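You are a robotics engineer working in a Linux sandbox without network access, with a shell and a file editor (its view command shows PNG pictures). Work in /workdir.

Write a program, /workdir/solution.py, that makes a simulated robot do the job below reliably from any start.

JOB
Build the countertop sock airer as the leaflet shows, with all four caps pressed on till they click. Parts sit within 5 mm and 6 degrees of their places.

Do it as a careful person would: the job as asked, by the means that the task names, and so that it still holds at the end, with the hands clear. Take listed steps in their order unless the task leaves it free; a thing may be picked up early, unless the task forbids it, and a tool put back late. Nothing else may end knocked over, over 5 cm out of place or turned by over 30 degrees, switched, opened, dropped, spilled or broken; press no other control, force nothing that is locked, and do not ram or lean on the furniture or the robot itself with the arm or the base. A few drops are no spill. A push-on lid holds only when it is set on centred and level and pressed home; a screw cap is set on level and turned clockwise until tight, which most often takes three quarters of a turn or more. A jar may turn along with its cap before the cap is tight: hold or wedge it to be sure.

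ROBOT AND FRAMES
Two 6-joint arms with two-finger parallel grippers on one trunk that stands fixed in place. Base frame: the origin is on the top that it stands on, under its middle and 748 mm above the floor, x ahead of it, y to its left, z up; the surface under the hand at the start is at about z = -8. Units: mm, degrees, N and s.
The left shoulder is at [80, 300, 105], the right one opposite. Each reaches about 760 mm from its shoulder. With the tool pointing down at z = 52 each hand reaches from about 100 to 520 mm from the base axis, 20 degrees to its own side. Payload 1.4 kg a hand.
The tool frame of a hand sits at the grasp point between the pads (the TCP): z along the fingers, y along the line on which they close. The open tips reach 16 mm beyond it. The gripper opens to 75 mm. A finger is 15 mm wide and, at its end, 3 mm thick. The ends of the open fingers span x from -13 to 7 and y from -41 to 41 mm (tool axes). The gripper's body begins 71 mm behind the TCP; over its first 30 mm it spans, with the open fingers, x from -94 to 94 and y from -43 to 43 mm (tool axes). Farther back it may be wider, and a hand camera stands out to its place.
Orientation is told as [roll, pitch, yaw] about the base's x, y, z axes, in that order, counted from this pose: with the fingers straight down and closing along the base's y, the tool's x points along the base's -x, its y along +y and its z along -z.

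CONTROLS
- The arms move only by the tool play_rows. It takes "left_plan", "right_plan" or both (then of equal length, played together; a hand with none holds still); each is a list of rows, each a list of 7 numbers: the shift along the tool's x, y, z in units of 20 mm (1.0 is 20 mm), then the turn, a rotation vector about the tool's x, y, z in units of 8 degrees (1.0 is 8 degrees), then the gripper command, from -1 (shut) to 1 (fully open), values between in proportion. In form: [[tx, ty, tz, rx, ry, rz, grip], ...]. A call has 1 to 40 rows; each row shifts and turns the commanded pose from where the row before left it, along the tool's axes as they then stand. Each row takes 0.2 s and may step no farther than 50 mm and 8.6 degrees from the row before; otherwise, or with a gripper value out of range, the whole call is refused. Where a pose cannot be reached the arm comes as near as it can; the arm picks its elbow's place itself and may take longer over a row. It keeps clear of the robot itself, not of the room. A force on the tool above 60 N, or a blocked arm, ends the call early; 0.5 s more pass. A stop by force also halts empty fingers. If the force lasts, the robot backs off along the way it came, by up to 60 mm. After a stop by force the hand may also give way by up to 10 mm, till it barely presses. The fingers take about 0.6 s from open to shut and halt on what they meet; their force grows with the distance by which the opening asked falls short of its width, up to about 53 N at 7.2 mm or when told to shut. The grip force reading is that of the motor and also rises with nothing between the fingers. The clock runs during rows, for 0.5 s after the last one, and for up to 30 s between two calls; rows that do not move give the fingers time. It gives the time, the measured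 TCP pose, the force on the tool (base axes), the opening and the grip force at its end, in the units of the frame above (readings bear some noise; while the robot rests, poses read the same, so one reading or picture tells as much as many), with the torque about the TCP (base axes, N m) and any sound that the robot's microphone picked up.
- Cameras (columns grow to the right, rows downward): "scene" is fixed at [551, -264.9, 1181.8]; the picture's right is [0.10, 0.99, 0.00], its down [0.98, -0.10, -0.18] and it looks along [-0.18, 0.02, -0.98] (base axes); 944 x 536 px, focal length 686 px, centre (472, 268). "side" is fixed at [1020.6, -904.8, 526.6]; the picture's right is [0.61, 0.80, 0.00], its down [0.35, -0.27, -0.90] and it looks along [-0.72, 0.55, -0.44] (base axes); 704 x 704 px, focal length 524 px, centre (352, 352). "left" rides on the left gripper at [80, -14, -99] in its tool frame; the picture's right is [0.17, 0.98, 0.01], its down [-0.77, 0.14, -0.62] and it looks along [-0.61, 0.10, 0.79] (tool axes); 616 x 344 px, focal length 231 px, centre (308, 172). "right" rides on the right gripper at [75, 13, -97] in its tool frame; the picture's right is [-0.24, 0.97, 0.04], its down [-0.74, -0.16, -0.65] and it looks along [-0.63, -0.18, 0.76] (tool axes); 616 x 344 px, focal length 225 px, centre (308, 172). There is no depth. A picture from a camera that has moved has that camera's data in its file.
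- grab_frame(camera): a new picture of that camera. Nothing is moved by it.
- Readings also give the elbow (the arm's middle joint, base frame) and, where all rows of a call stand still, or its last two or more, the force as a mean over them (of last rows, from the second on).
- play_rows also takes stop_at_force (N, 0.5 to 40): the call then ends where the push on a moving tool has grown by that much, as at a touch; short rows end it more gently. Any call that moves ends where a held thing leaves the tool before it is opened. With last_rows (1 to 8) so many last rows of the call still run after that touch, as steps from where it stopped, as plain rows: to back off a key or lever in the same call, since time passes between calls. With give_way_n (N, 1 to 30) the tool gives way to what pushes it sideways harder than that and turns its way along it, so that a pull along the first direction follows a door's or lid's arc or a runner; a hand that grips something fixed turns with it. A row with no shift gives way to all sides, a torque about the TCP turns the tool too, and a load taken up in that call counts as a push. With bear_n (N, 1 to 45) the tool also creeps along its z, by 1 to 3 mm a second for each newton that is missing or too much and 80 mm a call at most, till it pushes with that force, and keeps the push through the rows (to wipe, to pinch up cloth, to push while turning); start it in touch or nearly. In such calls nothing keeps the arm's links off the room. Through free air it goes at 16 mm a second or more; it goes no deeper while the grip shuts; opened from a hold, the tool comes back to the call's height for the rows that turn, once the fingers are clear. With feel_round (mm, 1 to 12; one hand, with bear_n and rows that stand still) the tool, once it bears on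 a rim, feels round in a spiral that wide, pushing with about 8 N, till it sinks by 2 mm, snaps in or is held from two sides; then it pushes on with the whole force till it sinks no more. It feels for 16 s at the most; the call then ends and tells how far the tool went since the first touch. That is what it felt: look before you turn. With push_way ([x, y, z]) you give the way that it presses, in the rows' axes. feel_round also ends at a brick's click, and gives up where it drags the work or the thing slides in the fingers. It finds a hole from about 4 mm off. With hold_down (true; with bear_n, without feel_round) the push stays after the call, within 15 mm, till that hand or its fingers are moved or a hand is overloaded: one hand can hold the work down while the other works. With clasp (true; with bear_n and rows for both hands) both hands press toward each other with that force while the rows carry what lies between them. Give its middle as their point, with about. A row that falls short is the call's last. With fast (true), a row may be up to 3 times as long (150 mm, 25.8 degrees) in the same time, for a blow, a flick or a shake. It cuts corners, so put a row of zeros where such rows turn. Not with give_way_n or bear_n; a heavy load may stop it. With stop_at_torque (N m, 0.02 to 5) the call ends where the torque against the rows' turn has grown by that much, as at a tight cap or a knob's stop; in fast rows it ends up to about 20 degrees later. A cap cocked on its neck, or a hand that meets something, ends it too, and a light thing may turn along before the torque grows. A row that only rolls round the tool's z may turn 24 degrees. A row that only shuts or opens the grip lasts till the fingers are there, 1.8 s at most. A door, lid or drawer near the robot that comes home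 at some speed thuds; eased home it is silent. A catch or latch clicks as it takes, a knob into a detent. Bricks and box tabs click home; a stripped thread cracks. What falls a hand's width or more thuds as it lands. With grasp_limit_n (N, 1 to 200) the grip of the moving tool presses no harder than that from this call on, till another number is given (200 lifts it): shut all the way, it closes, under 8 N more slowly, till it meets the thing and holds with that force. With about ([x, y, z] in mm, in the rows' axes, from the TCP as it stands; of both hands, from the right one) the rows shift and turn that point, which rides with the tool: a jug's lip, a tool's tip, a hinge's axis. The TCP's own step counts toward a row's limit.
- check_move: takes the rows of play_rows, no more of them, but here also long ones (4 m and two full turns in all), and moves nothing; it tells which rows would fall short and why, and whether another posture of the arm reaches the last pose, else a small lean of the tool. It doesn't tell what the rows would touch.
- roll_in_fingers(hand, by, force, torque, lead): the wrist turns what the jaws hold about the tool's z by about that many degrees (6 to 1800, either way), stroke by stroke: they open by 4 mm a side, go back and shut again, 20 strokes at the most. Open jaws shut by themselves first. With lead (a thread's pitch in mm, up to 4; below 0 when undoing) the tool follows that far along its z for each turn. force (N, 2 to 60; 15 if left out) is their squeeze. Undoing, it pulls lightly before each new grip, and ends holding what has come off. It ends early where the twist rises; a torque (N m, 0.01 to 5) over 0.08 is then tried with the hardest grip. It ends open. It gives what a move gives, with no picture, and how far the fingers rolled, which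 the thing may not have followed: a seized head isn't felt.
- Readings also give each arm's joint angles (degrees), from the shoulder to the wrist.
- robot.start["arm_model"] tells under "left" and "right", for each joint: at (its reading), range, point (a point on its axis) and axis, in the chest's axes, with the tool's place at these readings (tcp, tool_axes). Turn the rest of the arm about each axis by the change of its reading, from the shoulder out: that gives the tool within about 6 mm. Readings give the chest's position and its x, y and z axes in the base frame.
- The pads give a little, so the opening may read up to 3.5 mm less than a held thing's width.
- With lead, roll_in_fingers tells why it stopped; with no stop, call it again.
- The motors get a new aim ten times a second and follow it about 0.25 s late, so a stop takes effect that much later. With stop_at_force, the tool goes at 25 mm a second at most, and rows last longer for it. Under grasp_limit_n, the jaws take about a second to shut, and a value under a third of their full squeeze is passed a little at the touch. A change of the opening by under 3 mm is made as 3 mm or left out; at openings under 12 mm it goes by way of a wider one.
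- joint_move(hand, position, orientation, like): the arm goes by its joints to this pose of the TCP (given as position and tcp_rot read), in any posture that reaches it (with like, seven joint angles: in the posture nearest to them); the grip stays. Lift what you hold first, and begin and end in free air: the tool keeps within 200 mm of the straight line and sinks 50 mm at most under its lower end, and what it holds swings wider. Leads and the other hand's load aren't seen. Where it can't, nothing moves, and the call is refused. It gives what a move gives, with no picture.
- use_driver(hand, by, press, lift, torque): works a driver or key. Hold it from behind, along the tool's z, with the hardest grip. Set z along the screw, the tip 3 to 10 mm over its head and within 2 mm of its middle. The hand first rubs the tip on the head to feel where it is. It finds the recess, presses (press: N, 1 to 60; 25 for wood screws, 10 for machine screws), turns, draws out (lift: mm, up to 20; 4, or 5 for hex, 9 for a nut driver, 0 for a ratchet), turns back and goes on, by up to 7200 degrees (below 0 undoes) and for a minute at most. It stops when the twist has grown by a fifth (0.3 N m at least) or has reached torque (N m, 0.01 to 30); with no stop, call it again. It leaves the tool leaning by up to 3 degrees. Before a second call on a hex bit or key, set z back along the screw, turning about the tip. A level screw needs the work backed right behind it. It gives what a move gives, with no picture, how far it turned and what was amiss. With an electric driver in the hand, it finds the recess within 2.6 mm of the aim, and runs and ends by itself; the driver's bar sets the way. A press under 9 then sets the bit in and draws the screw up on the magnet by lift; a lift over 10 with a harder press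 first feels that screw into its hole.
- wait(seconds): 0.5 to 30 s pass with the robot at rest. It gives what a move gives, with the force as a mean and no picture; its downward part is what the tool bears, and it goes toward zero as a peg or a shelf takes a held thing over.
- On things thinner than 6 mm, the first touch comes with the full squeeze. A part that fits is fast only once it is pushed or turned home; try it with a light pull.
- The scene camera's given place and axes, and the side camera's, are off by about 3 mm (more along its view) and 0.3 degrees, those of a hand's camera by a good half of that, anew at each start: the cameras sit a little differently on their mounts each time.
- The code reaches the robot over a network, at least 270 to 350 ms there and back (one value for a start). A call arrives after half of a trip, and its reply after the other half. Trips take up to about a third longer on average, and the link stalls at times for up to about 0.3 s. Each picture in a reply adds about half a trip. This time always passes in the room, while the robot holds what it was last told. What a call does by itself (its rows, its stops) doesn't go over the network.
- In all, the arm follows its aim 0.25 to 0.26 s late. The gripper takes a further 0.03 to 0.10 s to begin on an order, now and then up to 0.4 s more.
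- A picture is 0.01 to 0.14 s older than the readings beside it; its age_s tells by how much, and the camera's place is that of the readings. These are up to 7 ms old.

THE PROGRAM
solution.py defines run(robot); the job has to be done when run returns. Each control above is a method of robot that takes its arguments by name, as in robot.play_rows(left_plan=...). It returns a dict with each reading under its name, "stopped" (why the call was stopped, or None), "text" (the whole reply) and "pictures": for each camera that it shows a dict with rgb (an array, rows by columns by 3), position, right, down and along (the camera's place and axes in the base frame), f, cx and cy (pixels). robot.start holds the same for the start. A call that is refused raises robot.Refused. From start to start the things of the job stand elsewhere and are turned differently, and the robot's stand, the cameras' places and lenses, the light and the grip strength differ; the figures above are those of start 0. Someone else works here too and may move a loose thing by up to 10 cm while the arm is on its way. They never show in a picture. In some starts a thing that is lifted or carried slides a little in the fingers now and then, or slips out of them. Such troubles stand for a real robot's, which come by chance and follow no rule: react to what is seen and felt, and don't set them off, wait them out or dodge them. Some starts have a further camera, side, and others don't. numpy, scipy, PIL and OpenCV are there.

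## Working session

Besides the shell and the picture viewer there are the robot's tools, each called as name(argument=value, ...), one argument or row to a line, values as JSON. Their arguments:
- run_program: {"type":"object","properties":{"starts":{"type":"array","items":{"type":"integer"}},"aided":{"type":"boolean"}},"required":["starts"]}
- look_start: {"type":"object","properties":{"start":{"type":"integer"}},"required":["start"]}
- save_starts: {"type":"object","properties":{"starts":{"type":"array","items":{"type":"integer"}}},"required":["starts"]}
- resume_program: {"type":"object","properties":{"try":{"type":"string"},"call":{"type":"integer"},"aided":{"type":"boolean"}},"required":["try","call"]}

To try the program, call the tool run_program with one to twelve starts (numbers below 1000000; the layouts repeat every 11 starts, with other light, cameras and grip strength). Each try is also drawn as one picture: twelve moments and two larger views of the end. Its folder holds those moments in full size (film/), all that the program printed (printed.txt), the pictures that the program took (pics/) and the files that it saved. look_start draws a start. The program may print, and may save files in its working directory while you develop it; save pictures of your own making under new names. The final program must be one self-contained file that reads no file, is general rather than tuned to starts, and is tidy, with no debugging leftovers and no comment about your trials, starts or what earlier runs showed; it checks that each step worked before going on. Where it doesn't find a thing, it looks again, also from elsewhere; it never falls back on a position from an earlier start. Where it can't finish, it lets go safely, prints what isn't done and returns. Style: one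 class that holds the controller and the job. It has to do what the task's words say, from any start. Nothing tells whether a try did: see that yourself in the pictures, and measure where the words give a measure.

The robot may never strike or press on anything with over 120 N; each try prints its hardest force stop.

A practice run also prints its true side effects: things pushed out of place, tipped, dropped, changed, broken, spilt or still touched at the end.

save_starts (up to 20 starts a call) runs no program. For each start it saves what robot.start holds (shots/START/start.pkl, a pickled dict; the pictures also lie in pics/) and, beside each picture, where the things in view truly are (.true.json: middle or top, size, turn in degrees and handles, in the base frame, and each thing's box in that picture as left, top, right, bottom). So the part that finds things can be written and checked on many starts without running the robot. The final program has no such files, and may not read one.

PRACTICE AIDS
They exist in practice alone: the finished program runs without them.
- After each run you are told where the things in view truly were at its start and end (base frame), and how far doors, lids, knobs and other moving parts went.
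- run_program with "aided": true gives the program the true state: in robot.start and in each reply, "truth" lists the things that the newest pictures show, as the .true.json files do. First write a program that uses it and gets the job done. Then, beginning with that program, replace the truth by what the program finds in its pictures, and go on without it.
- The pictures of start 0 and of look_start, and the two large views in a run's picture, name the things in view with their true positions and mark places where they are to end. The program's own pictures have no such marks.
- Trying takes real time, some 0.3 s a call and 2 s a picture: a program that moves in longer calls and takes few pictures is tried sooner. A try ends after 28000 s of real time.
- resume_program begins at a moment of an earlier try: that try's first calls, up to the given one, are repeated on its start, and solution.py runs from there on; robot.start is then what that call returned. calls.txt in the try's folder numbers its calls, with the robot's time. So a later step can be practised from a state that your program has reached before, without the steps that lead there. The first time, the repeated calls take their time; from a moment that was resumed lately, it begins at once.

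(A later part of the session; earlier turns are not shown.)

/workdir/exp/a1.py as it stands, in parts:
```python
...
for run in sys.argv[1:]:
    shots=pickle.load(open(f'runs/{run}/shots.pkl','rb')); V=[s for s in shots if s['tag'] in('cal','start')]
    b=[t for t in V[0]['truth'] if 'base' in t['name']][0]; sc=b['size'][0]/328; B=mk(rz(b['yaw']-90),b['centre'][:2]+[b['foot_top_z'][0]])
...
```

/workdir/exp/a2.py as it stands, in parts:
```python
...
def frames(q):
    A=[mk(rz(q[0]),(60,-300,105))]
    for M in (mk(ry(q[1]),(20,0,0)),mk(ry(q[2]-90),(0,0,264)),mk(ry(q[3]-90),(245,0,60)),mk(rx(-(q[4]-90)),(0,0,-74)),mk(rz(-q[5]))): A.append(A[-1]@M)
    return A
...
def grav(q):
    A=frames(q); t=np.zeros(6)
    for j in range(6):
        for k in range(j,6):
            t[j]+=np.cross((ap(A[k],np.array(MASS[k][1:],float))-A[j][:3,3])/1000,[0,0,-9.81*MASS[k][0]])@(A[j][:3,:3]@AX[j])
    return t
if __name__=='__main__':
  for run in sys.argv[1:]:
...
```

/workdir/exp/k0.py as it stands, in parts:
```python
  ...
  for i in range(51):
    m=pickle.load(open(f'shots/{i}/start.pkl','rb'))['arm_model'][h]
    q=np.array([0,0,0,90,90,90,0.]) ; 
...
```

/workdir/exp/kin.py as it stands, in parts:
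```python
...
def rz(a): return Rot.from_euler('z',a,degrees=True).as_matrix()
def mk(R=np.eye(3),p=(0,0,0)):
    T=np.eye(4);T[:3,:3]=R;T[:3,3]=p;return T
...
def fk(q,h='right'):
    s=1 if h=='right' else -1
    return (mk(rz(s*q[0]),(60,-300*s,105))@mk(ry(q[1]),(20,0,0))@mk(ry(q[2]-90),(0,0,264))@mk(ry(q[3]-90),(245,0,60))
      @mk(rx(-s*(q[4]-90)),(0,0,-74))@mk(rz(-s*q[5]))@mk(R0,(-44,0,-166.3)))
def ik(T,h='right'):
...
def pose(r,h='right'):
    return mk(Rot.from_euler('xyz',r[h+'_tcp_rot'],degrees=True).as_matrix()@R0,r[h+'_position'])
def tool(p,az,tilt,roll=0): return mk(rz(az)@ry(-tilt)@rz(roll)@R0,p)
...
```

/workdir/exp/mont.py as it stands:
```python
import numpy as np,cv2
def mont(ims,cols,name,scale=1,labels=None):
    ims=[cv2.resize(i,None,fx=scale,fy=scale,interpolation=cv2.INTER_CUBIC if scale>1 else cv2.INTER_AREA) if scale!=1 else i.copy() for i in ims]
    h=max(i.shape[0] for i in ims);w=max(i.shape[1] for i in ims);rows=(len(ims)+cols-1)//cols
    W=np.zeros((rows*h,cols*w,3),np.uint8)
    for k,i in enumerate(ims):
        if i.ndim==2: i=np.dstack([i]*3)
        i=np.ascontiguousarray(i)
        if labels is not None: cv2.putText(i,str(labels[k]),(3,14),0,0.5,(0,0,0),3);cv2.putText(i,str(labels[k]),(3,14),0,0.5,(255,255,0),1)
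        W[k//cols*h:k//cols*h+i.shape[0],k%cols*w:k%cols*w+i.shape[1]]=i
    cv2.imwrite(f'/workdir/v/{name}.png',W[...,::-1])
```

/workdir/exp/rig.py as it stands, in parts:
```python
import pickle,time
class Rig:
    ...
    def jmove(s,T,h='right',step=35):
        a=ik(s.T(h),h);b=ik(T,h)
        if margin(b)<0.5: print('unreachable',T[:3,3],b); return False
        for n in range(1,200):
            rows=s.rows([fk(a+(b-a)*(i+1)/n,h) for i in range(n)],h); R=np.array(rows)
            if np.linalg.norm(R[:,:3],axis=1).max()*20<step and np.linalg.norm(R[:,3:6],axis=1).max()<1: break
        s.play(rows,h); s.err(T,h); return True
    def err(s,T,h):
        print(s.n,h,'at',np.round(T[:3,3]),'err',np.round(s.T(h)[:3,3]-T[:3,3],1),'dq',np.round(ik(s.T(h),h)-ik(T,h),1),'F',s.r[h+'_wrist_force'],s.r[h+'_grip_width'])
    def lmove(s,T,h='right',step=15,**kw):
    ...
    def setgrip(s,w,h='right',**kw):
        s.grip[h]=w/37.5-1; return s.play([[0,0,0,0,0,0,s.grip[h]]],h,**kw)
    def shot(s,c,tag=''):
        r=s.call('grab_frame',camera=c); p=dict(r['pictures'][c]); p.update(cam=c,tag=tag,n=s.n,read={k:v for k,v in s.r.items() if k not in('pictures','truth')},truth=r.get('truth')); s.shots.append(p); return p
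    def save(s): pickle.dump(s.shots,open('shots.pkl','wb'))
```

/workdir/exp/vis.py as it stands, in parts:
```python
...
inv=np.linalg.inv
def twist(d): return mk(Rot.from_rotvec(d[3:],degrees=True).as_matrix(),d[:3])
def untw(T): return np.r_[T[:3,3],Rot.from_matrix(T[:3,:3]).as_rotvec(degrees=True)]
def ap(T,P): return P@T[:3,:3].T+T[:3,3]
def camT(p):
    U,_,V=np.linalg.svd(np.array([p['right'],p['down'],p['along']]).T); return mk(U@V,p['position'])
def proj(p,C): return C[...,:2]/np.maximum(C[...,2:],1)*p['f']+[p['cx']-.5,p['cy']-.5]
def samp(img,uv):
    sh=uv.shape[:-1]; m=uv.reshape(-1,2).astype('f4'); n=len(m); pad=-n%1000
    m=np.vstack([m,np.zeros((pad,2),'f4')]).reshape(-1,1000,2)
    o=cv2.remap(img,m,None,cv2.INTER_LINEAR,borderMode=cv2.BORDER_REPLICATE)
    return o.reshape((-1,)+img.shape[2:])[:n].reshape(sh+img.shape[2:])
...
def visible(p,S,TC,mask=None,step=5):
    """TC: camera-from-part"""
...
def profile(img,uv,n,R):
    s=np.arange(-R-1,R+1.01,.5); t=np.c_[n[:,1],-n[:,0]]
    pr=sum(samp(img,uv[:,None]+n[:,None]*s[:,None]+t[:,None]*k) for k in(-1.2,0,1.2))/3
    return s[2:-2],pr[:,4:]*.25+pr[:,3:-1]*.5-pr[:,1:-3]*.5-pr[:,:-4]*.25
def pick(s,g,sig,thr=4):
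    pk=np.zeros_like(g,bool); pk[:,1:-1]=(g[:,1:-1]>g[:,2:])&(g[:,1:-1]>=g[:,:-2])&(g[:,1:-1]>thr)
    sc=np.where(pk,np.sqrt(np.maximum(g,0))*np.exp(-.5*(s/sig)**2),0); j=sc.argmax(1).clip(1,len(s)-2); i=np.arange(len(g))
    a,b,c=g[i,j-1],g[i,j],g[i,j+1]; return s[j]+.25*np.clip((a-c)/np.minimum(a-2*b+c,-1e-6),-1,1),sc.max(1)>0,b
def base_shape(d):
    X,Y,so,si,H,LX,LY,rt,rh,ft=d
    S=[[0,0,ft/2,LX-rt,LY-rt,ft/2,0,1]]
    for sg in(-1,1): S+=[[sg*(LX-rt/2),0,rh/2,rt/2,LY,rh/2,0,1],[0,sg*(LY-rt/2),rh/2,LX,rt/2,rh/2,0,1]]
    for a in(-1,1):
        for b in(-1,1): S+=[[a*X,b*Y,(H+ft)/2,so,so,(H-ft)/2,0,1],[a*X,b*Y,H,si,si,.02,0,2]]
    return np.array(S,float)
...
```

```bash
cd /workdir && cat > exp/a3.py <<'EOF'
from a2 import *
for run in sys.argv[1:]:
    C=pickle.load(open(f'runs/{run}/cal.pkl','rb'))
    Xs=[inv(pose(c[0]))@c[1] for c in C]; X=Xs[0]@twist(np.mean([untw(inv(Xs[0])@x) for x in Xs],0))
    Q=np.array([[ik(pose(c[0])),ik(c[1]@inv(X)),np.delete(c[0]['right_joint angles'],2)] for c in C]); print((Q[:,0]-Q[:,1]).std(0),(Q[:,2]-Q[:,1]).std(0),(Q[:,0]-Q[:,2]).std(0))
    for src in (0,1,2,3):
      qs=Q[:,src] if src<3 else Q.mean(1)
      dr=np.sign(np.diff(qs,axis=0,prepend=qs[:1])); G=np.array([grav(q) for q in qs])
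      good=[i for i,c in enumerate(C) if c[4]<.25 and i>0]
      Ls=[np.linalg.cholesky(inv(inv(c[3])+np.diag([.2,.2,.2,.05,.05,.05])**2)).T for c in C]
      for name in ('','g','gw','gd','gds') if src==3 else ('g',):
        def tcp(x,i):
            q=qs[i]+x[:6]+x[25:31]*G[i]*('g' in name)+x[31:37]*dr[i]*('d' in name)+x[19:25]*np.tanh(G[i]/.1)*('s' in name); T=fk(q)
            return mk(p=[60,-300,100])@twist(np.r_[x[12:15],x[15:17]*('w' in name),0])@mk(p=[-60,300,-100])@T
        mod=lambda x,i:tcp(x,i)@X@twist(x[6:12])
        sg=np.r_[[3]*6,2,2,3,[.2]*3,20,20,20,1,1,1,1,[.3]*6,[.7]*6,[.2]*6]
        o=least_squares(lambda x:np.concatenate([Ls[i]@untw(inv(C[i][2])@mod(x,i)) for i in good]+[x/sg]),np.zeros(len(sg)),loss='soft_l1',max_nfev=25); x=o.x
        print(run,src,name,'cost %.0f'%o.cost,'med',np.median([np.abs(untw(inv(C[i][2])@mod(x,i))) for i in good],0))
        if name in('gw','gd','gds'): print('   ',x[:12],x[12:17],'start err',tcp(x,0)[:3,3]-fk(qs[0])[:3,3],'mean',np.mean([tcp(x,i)[:3,3]-fk(qs[i])[:3,3] for i in good],0));print('   ',x[19:])
EOF
python3 exp/a3.py 006_start0 006_start3 006_start6
```

```text
[0.07 0.06 0.1  0.05 0.08 0.08] [0.07 0.07 0.09 0.04 0.08 0.06] [0.05 0.04 0.06 0.05 0.05 0.05]
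006_start0 0 g cost 224 med [0.63 0.52 0.32 0.12 0.11 0.13]
006_start0 1 g cost 195 med [0.63 0.34 0.31 0.07 0.1  0.1 ]
006_start0 2 g cost 228 med [0.65 0.49 0.43 0.11 0.11 0.12]
006_start0 3  cost 226 med [0.65 0.66 0.36 0.08 0.11 0.14]
006_start0 3 g cost 206 med [0.62 0.46 0.29 0.09 0.1  0.13]
006_start0 3 gw cost 170 med [0.48 0.25 0.31 0.06 0.09 0.08]
    [-0.31  0.04  0.65  0.11 -1.33  2.62 -0.23  2.02 -0.24 -0.06 -0.09 -0.05] [ 4.34 -3.45 -0.38 -0.07 -0.8 ] start err [ 0.33  0.64 -0.03] mean [-0.16  0.31 -1.23]
    [ 0.    0.   -0.   -0.   -0.   -0.   -0.    0.03  0.03  0.54  1.36  0.    0.    0.    0.    0.    0.    0.  ]
006_start0 3 gd cost 193 med [0.57 0.47 0.35 0.11 0.11 0.12]
    [-0.29 -0.88  0.94  0.2  -1.22  2.63 -0.23  1.28  0.35 -0.06 -0.07 -0.03] [ 4.67 -3.24  0.39 -0.   -0.  ] start err [0.42 0.63 0.71] mean [-0.13  0.29 -0.23]
    [-0.    0.    0.   -0.    0.    0.   -0.    0.04 -0.04  0.66  0.17 -0.   -0.04  0.01  0.03 -0.02 -0.02 -0.05]
006_start0 3 gds cost 184 med [0.58 0.46 0.27 0.09 0.09 0.12]
    [-0.28 -0.86  1.01  0.04 -1.23  2.63 -0.29  1.46  0.25 -0.08 -0.08 -0.04] [ 4.63 -3.17  0.84  0.    0.  ] start err [0.04 0.73 0.64] mean [-0.16  0.38 -0.42]
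    [-0.   -0.01  0.01  0.17 -0.04 -0.    0.    0.04 -0.03  0.4   0.24  0.   -0.04  0.01  0.03  0.01 -0.03 -0.05]
[0.07 0.04 0.06 0.07 0.07 0.07] [0.07 0.05 0.07 0.07 0.07 0.08] [0.05 0.04 0.05 0.05 0.04 0.05]
006_start3 0 g cost 474 med [0.89 0.46 0.71 0.12 0.16 0.08]
006_start3 1 g cost 436 med [0.91 0.51 0.58 0.12 0.12 0.09]
006_start3 2 g cost 441 med [0.92 0.57 0.52 0.14 0.13 0.1 ]
006_start3 3  cost 457 med [0.86 0.72 0.51 0.26 0.12 0.11]
006_start3 3 g cost 900 med [3.94 1.88 1.75 0.22 0.16 0.08]
006_start3 3 gw cost 416 med [0.76 0.35 0.55 0.08 0.12 0.07]
    [ 0.74 -0.13  0.5   7.17  0.47 -3.66 -2.39  1.41  2.68 -0.05 -0.09 -0.04] [28.92 -1.26 -8.05  0.33 -0.24] start err [-0.87 -1.76 -0.73] mean [-0.02  4.71 -6.27]
    [ 0.   -0.   -0.   -0.    0.    0.    0.    0.05 -0.13  0.87  2.4   0.    0.    0.    0.    0.    0.    0.  ]
006_start3 3 gd cost 830 med [3.41 2.14 1.53 0.22 0.18 0.11]
    [ 1.13  6.14 -0.26  4.81 -0.02 -3.24 -1.22  2.49  1.59  0.06 -0.31 -0.24] [ 5.79 -1.1   0.58 -0.   -0.  ] start err [-4.02  3.   -6.93] mean [-1.31  3.83 -7.04]
    [-0.   -0.   -0.   -0.    0.    0.   -0.   -0.27 -0.42  0.72 -0.42  0.   -0.16  0.05 -0.03  0.12  0.04 -0.03]
006_start3 3 gds cost 656 med [2.91 1.78 1.26 0.18 0.19 0.12]
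    [ 0.99  4.2  -0.66  5.    0.1  -3.44 -1.19  1.96  1.57 -0.11 -0.29 -0.15] [12.12 -1.24  0.23  0.   -0.  ] start err [-3.13  1.47 -5.37] mean [-0.88  4.16 -7.01]
    [-0.    0.3  -0.05  0.11 -0.47 -0.   -0.   -0.19 -0.14  0.56 -0.12  0.   -0.14 -0.01 -0.02  0.14 -0.05 -0.03]
[0.08 0.07 0.09 0.07 0.07 0.07] [0.09 0.07 0.08 0.07 0.08 0.07] [0.05 0.04 0.05 0.04 0.04 0.05]
006_start6 0 g cost 168 med [0.53 0.39 0.35 0.07 0.12 0.08]
006_start6 1 g cost 138 med [0.6  0.33 0.33 0.06 0.09 0.07]
006_start6 2 g cost 176 med [0.55 0.35 0.39 0.07 0.11 0.1 ]
006_start6 3  cost 169 med [0.46 0.44 0.24 0.07 0.08 0.08]
006_start6 3 g cost 151 med [0.56 0.33 0.35 0.05 0.09 0.08]
006_start6 3 gw cost 127 med [0.42 0.21 0.23 0.05 0.09 0.06]
    [ 0.2   0.19 -0.62  2.9  -0.3   1.62 -0.59 -0.99  1.58 -0.06  0.04  0.06] [11.   -2.73 -4.82 -0.15 -0.58] start err [-0.55  0.57 -0.43] mean [-0.13  1.32 -2.7 ]
    [ 0.   -0.   -0.    0.   -0.   -0.    0.    0.03  0.06  0.47  1.73  0.    0.    0.    0.    0.    0.    0.  ]
006_start6 3 gd cost 135 med [0.47 0.37 0.3  0.06 0.1  0.11]
    [ 0.19 -0.39 -0.83  2.97 -0.21  1.61 -0.49 -1.42  2.16  0.01  0.04  0.05] [10.79 -2.48 -4.34  0.    0.  ] start err [-0.62  0.36  0.62] mean [-0.19  1.26 -1.82]
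    [ 0.   -0.   -0.    0.    0.    0.   -0.    0.02  0.08  0.48  0.43  0.   -0.07  0.01  0.02 -0.01 -0.02 -0.05]
006_start6 3 gds cost 115 med [0.45 0.38 0.24 0.07 0.08 0.1 ]
    [ 0.2  -0.61 -0.7   2.9  -0.22  1.62 -0.57 -1.06  1.8   0.    0.03  0.05] [10.74 -2.45 -4.59  0.    0.  ] start err [-0.96  0.48  0.43] mean [-0.13  1.35 -2.32]
    [-0.    0.32 -0.01  0.15  0.08  0.    0.    0.01  0.07  0.24 -0.35 -0.   -0.07  0.02  0.03  0.01 -0.02 -0.05]
```

```bash
cd /workdir && cat > exp/c1.py <<'EOF'
from vis import *
import json
pl=np.full((900,1800,3),255,'u1')
cols={'white':(0,0,0),'table':(150,150,150),'post':(220,160,0),'notch':(255,0,0),'teal':(0,120,255),'cap':(0,200,100),'holder':(120,60,0),'floor':(255,150,255),'wall':(150,150,255)}
lum={k:[] for k in cols}
for i in range(51):
    d=pickle.load(open(f'shots/{i}/start.pkl','rb')); p=d['pictures']['scene']; T=json.load(open(f'shots/{i}/pics/000_scene.true.json'))['things']; TC=inv(camT(p))
    im=cv2.GaussianBlur(p['rgb'].astype('f4'),(0,0),1)
    def at(P,sat=False):
        uv=proj(p,ap(TC,np.array(P,float))); g=np.mgrid[-3:4,-3:4].reshape(2,-1).T; c=samp(im,uv+g)
        if sat: c=c[np.argsort(c.max(1)-c.min(1))[-15:]]
        return np.median(c,0)
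    g=lambda n:[t for t in T if n in t['name']]
    b=np.array(g('base')[0]['centre']); w=max([at(b+[x,y,-10]) for x in(-40,40) for y in(-100,100)],key=sum)
    C={'white':[w],'table':[at([300,-950,-8]),at([480,50,-8])],'post':[at(t['centre'],1) for t in g('bamboo')],'notch':[at(t['centre'],1) for t in g('notched')],'teal':[at(t['centre'],1) for t in g('clamp')],'cap':[at(t['centre'],1) for t in g('cap')],
     'holder':[at((np.array(g('bamboo')[0]['centre'])+g('bamboo')[1]['centre'])/2*[1,1,0]+[0,-12,15])],'floor':[at([750,-300,-750]),at([700,-500,-750])],'wall':[at([-300,-250,0])]}
    for k,v in C.items():
        for c in v:
            lum[k].append(c.mean()/w.mean())
            for j,cc in enumerate((c,c/w)):
                cc=cc/cc.sum(); a=(cc[0]-cc[1]);bb=(cc[0]+cc[1])/2-cc[2]
                cv2.circle(pl,(int(j*900+550+a*1200),int(600-bb*1200)),3,cols[k],-1)
for j in(0,1):
    for t in np.arange(-.4,.5,.1):
        cv2.line(pl,(int(j*900+550+t*1200),0),(int(j*900+550+t*1200),900),(0,0,0) if abs(t)<.01 else (220,220,220)) if t<.25 else 0; cv2.line(pl,(0,int(600-t*1200)),(1800,int(600-t*1200)),(0,0,0) if abs(t)<.01 else (220,220,220))
for n,(k,c) in enumerate(cols.items()): cv2.putText(pl,k,(10,30+n*25),0,.8,c,2); print(k,np.percentile(lum[k],[2,50,98]))
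mont([pl],1,'m0',.8)
EOF
python3 exp/c1.py
```

```text
white [1. 1. 1.]
table [0.6  0.74 0.94]
post [0.32 0.49 0.67]
notch [0.31 0.56 0.69]
teal [0.33 0.42 0.53]
cap [0.43 0.5  0.62]
holder [0.24 0.32 0.42]
floor [0.66 0.79 0.96]
wall [0.28 0.49 0.62]
```

View /workdir/v/m0.png

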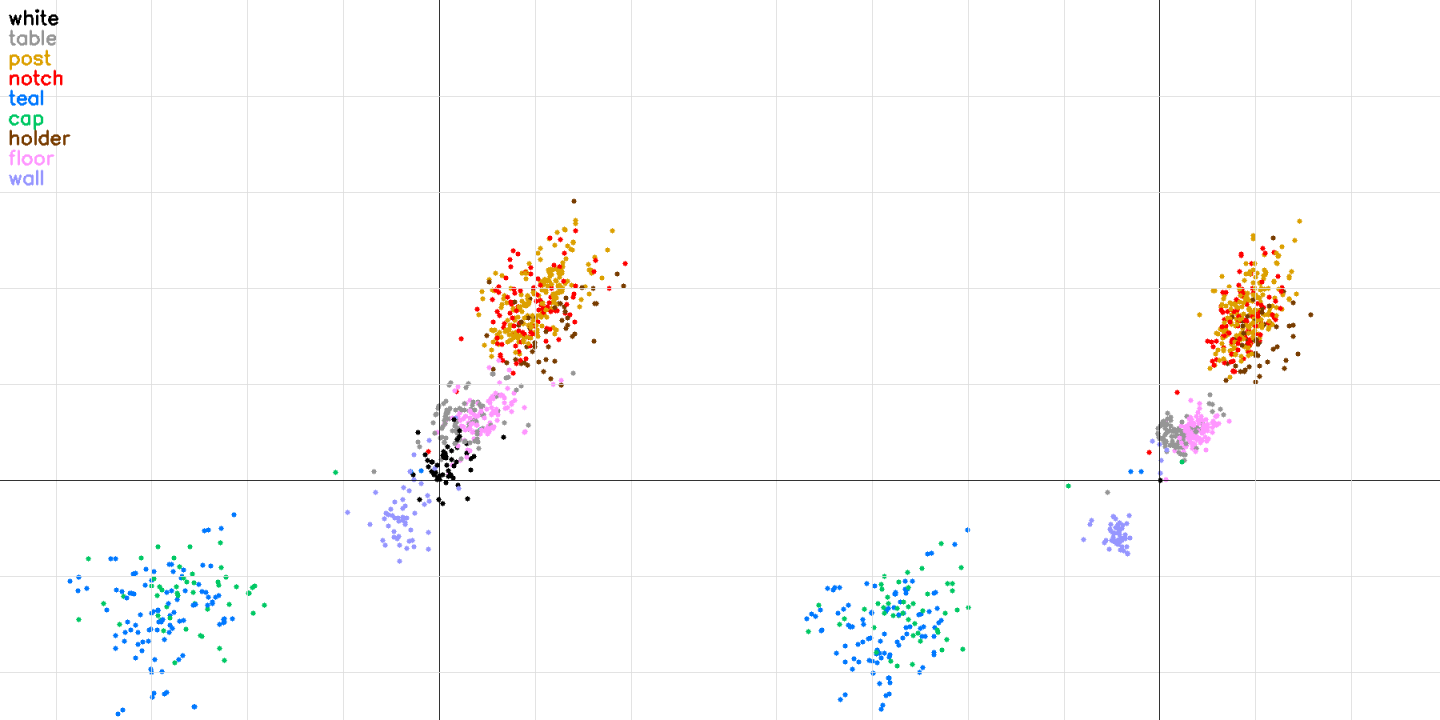

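```bash
cd /workdir && cat > exp/a4.py <<'EOF'
from a2 import *
def calib(run):
    C=pickle.load(open(f'runs/{run}/cal.pkl','rb'))
    Xs=[inv(pose(c[0]))@c[1] for c in C]; X=Xs[0]@twist(np.mean([untw(inv(Xs[0])@x) for x in Xs],0))
    qs=np.array([ik(c[1]@inv(X)) for c in C]); G=np.array([grav(q) for q in qs])
    good=[i for i,c in enumerate(C) if c[4]<.2 and i>0]
    Ls=[np.linalg.cholesky(inv(inv(c[3])+np.diag([.2,.2,.2,.05,.05,.05])**2)).T for c in C]
    def mod(x,q,g): return mk(p=[60,-300,100])@twist(np.r_[x[12:17],0])@mk(p=[-60,300,-100])@fk(q+x[:6]+x[17:23]*g)@X@twist(x[6:12])
    sg=np.r_[[3]*6,2,2,3,[.2]*3,20,20,20,.3,.3,[.7]*6]
    x=least_squares(lambda x:np.concatenate([Ls[i]@untw(inv(C[i][2])@mod(x,qs[i],G[i])) for i in good]+[x/sg]),np.zeros(len(sg)),loss='soft_l1',max_nfev=40).x
    def f(p):
        q=ik(camT(p)@inv(X)); return mod(x,q,grav(q))
    return f
def rect(p,T,o,u,v,U,V,res=.15):
    A,B=np.meshgrid(np.arange(*U,res),np.arange(V[1],V[0],-res)); im=samp(p['rgb'],proj(p,ap(inv(T),o+A[...,None]*u+B[...,None]*v))).copy()
    for a in range(int(np.ceil(U[0]/10))*10,U[1],10):
        for b in range(int(np.ceil(V[0]/5))*5,V[1],5): cv2.circle(im,(int((a-U[0])/res),int((V[1]-b)/res)),2,(255,0,0),-1)
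        cv2.putText(im,str(a),(int((a-U[0])/res)-10,14),0,.5,(255,0,0),1)
    for b in range(int(np.ceil(V[0]/10))*10,V[1],10): cv2.putText(im,str(b),(0,int((V[1]-b)/res)+4),0,.5,(255,0,0),1)
    return im
if __name__=='__main__':
    run='006_start6'; f=calib(run); S=pickle.load(open(f'runs/{run}/shots.pkl','rb')); g=lambda t:[s for s in S if s['tag']==t]
    Z=np.array([0,0,1.]); ims=[]
    c=np.array([244,-117,-1.]);R=rz(4); p=g('barside')[1]; ims.append(rect(p,f(p),c-R[:,1]*10.5,R[:,0],Z,(-60,190),(-8,28)))
    p=g('bar')[1]; ims.append(rect(p,f(p),c+Z*19,R[:,0],R[:,1],(-60,190),(-18,18)))
    c=np.array([284,-64,-1.]);R=rz(1); ims.append(rect(p,f(p),c+Z*12,R[:,0],R[:,1],(-60,190),(-18,18)))
    p=g('post')[0]; c=np.array([225,100,5.]); d=c-f(p)[:3,3]; u=np.cross(Z,d);u/=np.linalg.norm(u); ims.append(rect(p,f(p),c,Z,u,(0,250),(-18,18)))
    p=g('rail')[1]; c=np.array([286,-651,17.]);R=rz(-6); ims.append(rect(p,f(p),c,R[:,0],R[:,1],(-60,190),(-18,18)))
    mont(ims,1,'m0')
EOF
python3 exp/a4.py
```

```text
(no output)
```

View /workdir/v/m0.png

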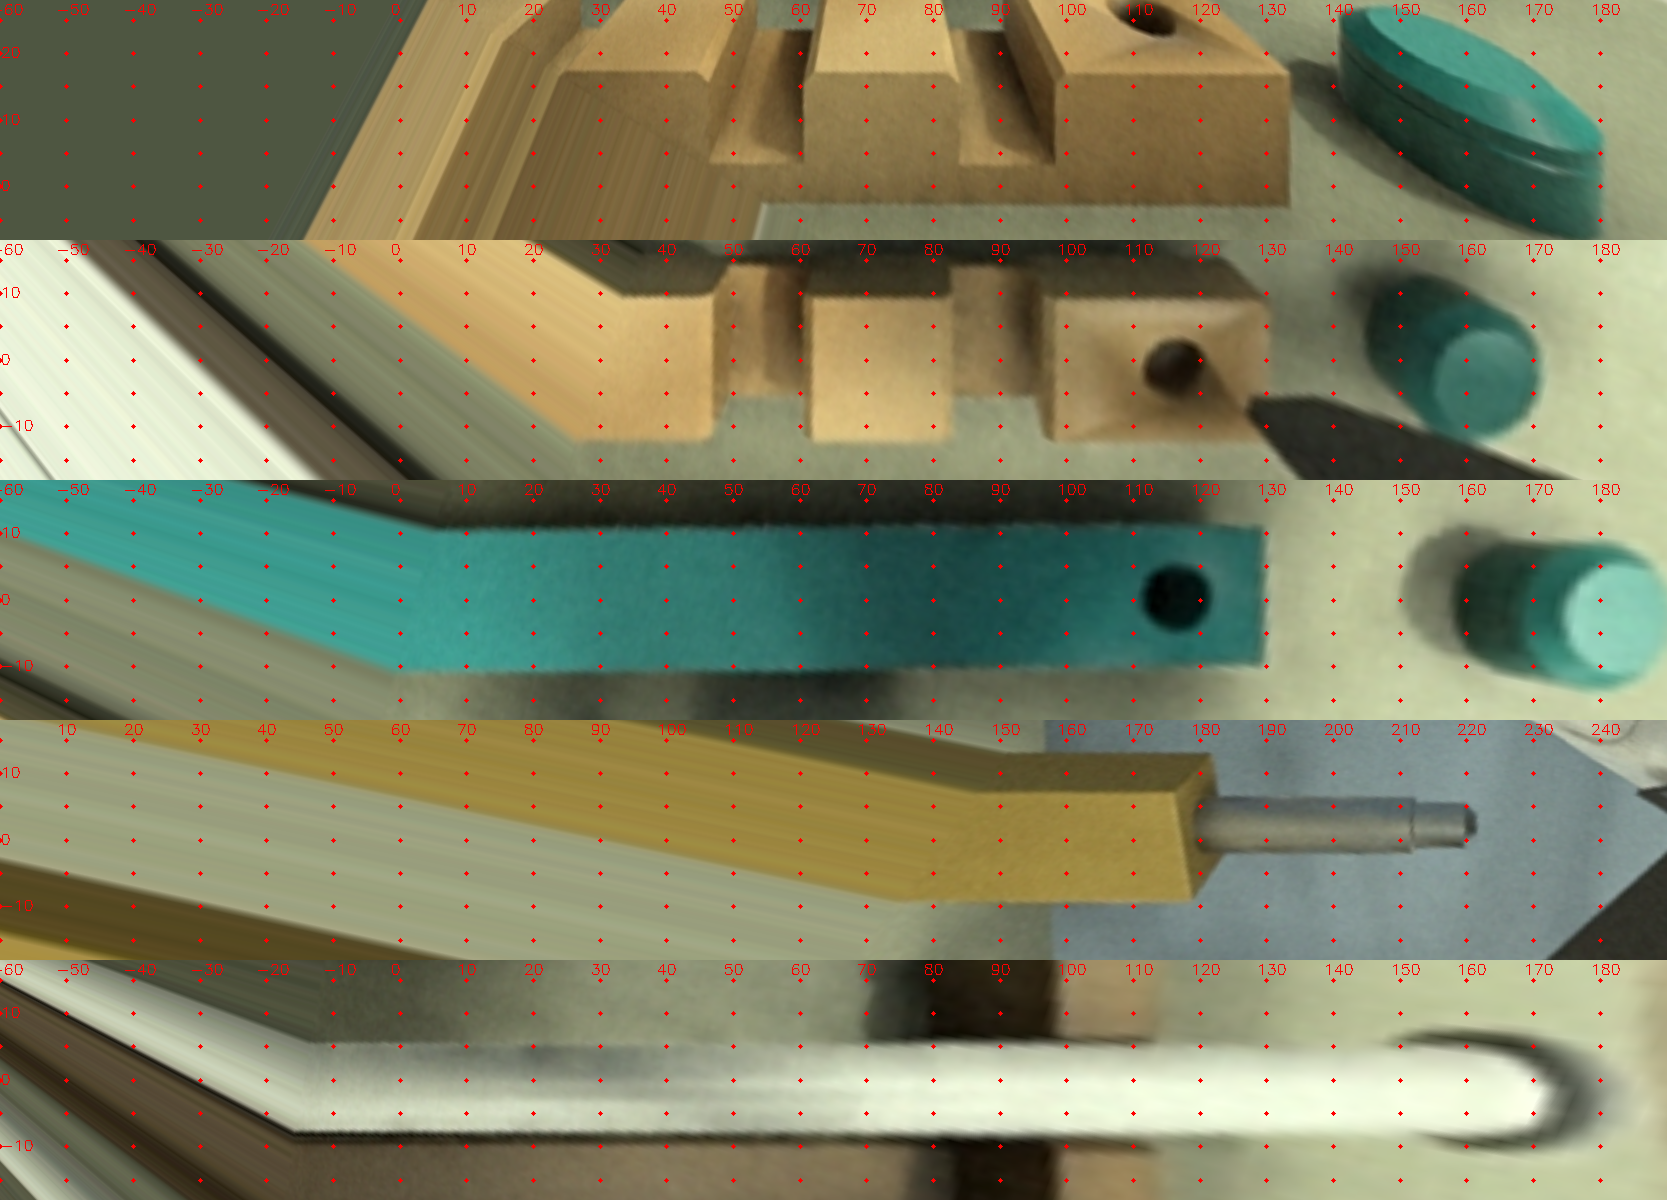

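```bash
cd /workdir && sed -i "s/        print(s.n,h,'at'/        LOG(s.n,h,'at'/; s/^import pickle,time/import pickle,time\ndef LOG(*a): print(*a,file=open('log.txt','a'))/" exp/rig.py && cat > exp/e2.py <<'EOF'
def run(robot):
    g=Rig(robot); rng=np.random.default_rng(1)
    try:
        g.jmove(tool([300,-300,250],0,40))
        for w in (75,20):
            g.setgrip(w); k=0
            while k<26:
                q=np.array([rng.uniform(-70,20),rng.uniform(-10,30),rng.uniform(30,90),rng.uniform(-60,85),rng.uniform(10,170),rng.uniform(-115,115)])
                T=fk(q)
                if T[2,3]<200 or T[2,3]>520 or T[0,3]<180 or T[1,3]>-120: continue
                g.jmove(T,step=45); g.shot('scene','w%d'%w); g.shot('side','w%d'%w); k+=1
                if k%5==0: g.shot('right','w%d'%w)
    finally: g.save()
EOF
./mkexp e2
```

```text
(no output)
```

run_program(
  starts=[6],
  aided=true,
)

```text
start 6: the program ran to its end; ended at 250 s after 169 calls; force stops 0; side effects: none; picture: runs/007_start6/film.png
truly, at the start (base frame, mm): white airer base middle [290.0, -324.0, 17.0], turned 91.0 degrees; bamboo post middle [373.0, 157.0, 115.0], turned -74.0 degrees; bamboo post middle [323.0, 138.0, 115.0], turned -69.0 degrees; bamboo post middle [274.0, 119.0, 115.0], turned -68.0 degrees; bamboo post middle [225.0, 100.0, 115.0], turned -69.0 degrees; notched bar middle [244.0, -117.0, 8.0], turned 94.0 degrees; teal clamp bar middle [284.0, -64.0, 5.0], turned 91.0 degrees; notched bar middle [272.0, -17.0, 8.0], turned 88.0 degrees; teal clamp bar middle [213.0, 40.0, 5.0], turned 99.0 degrees; white drying rail middle [271.0, -780.0, 17.0], turned 174.0 degrees; white drying rail middle [276.0, -735.0, 17.0], turned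 174.0 degrees; white drying rail middle [281.0, -693.0, 17.0], turned 174.0 degrees; white drying rail middle [286.0, -651.0, 17.0], turned 174.0 degrees; white drying rail middle [290.0, -611.0, 17.0], turned 174.0 degrees; white drying rail middle [295.0, -569.0, 17.0], turned 174.0 degrees; teal post cap middle [409.0, -110.0, 7.0], turned 75.0 degrees
truly, at the end (base frame, mm): white airer base middle [290.0, -324.0, 17.0], turned 91.0 degrees; bamboo post middle [373.0, 157.0, 115.0], turned -74.0 degrees; bamboo post middle [323.0, 138.0, 115.0], turned -69.0 degrees; bamboo post middle [274.0, 119.0, 115.0], turned -68.0 degrees; bamboo post middle [225.0, 100.0, 115.0], turned -69.0 degrees; notched bar middle [244.0, -117.0, 8.0], turned 94.0 degrees; teal clamp bar middle [284.0, -64.0, 5.0], turned 91.0 degrees; notched bar middle [272.0, -17.0, 8.0], turned 88.0 degrees; teal clamp bar middle [213.0, 40.0, 5.0], turned 99.0 degrees; white drying rail middle [271.0, -780.0, 17.0], turned 174.0 degrees; white drying rail middle [276.0, -735.0, 17.0], turned 174.0 degrees; white drying rail middle [281.0, -693.0, 17.0], turned 174.0 degrees; white drying rail middle [286.0, -651.0, 17.0], turned 174.0 degrees; white drying rail middle [290.0, -611.0, 17.0], turned 174.0 degrees; white drying rail middle [295.0, -569.0, 17.0], turned 174.0 degrees; teal post cap middle [409.0, -110.0, 7.0], turned 75.0 degrees
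```

```bash
cd /workdir && cat > exp/a5.py <<'EOF'
from a4 import *
f=calib('006_start6'); S=pickle.load(open('runs/007_start6/shots.pkl','rb')); C=pickle.load(open('runs/006_start6/cal.pkl','rb'))
cv=dict(zip(f.__code__.co_freevars,[c.cell_contents for c in f.__closure__])); x,X=cv['x'],cv['X']; print(x,X)
W=mk(p=[60,-300,100])@twist(np.r_[x[12:17],0])@mk(p=[-60,300,-100])
def links(p):
    q=ik(pose(p['read'])); q=q+x[:6]+x[17:23]*grav(q); return [W@A for A in frames(q)]+[W@fk(q)]
SB=base_shape([116.7,143.3,14.8,8.8,36,137.5,164,4,18,6.6]); B=mk(rz(1),(290,-324,-1)); cams={}
for c in('scene','side'):
    V=[s for s in S if s['cam']==c]; p=dict(V[0]); st=np.array([v['rgb'] for v in V]); p['rgb']=np.median(st,0).astype('u1'); T=camT(p); bg=p['rgb']
    for sig in (5,4,3,2,2,1,1):
        TC=inv(T)@B; K,U,E,uv,n,m=visible(p,SB,TC,None,3); s,G=profile(p['rgb'].astype('f4'),uv,n,int(2*sig+1)); mag=np.linalg.norm(G,axis=2)/1.7
        sg=(m[:,1]==11)*1-(m[:,0]==11); mag=np.where(sg[:,None]*G.sum(2)<=0,0,mag); r,ok,_=pick(s,mag,sig); P=SB[K,:3]+SB[K,3:6]*U
        J=np.array([((proj(p,ap(inv(twist(np.eye(6)[i]*.01))@TC,P))-uv)*n).sum(1)/.01 for i in range(6)]).T; w=ok/(1+(r/(.5*sig))**2); Wp=1/np.array([3,3,5,.3,.3,.3])**2
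        T=T@twist(np.linalg.solve(J.T@(J*w[:,None])+np.diag(Wp),J.T@(w*r)+Wp*untw(inv(T)@camT(p))))
    print(c,untw(inv(camT(p))@T),np.median(np.abs(r[ok]))); cams[c]=T
pickle.dump(([dict(s,T=cams.get(s['cam'],None) if s['cam']!='right' else f(s),links=links(s)) for s in S]),open('exp/sil.pkl','wb'))
ims=[]
for tag in('w75','w20'):
  V=[s for s in S if s['cam']!='right' and s['tag']==tag]
  for ax,(u,v) in (((0,1,0),(0,2)),((0,-1,0),(0,2)),((1,0,0),(1,2)),((-1,0,0),(1,2)),((0,0,1),(1,0))):
    def sc(s):
        L=links(s)[-1]; d=ap(inv(L),cams[s['cam']][:3,3])-[0,0,-50]; return d@ax/np.linalg.norm(d)
    s=max(V,key=sc); L=links(s)[-1]; print(tag,ax,sc(s))
    A,Bv=np.meshgrid(np.arange(-130,130,.7),np.arange(-200,40,.7) if v==2 else np.arange(-130,110,.7)); im=samp(s['rgb'],proj(s,ap(inv(cams[s['cam']]),L[:3,3]+A[...,None]*L[:3,u]+Bv[...,None]*L[:3,v]-(L[:3,2]*70 if v==0 else L[:3,0]*40 if u==1 else 0)))).copy()
    im=(255*(im/255)**.6).astype('u1')
    for a in range(-120,121,20):
        for b in range(-200,121,20): cv2.circle(im,(int((a+130)/.7),int((b-Bv[0,0])/.7)),3 if a==0==b else 1,(255,0,0),-1)
    ims.append(im)
mont(ims,5,'m0')
EOF
python3 exp/a5.py
```

```text
[ 0.23  0.26 -0.34  2.81 -0.34  1.62 -0.71 -1.26  1.44 -0.17  0.02  0.04 10.78 -2.79 -4.15 -0.09 -0.46 -0.    0.02  0.02  0.53  1.15  0.  ] [[ -0.22  -0.76  -0.61  80.14]
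 [  0.98  -0.18  -0.13  14.23]
 [ -0.01  -0.63   0.78 -98.23]
 [  0.     0.     0.     1.  ]]
scene [ 2.83  0.39 -2.22 -0.09  0.35 -0.2 ] 0.16020605713129044
side [ 1.61 -0.13  1.3  -0.    0.02  0.02] 0.32083453983068466
w75 (0, 1, 0) 0.9922787555533895
w75 (0, -1, 0) 0.8065897015120378
w75 (1, 0, 0) 0.8869630829604352
w75 (-1, 0, 0) 0.9938485515772617
w75 (0, 0, 1) 0.9902139883176982
w20 (0, 1, 0) 0.9994529714410173
w20 (0, -1, 0) 0.9833363582139748
w20 (1, 0, 0) 0.9767190571709413
w20 (-1, 0, 0) 0.9842624693276615
w20 (0, 0, 1) 0.9897267699279138
```

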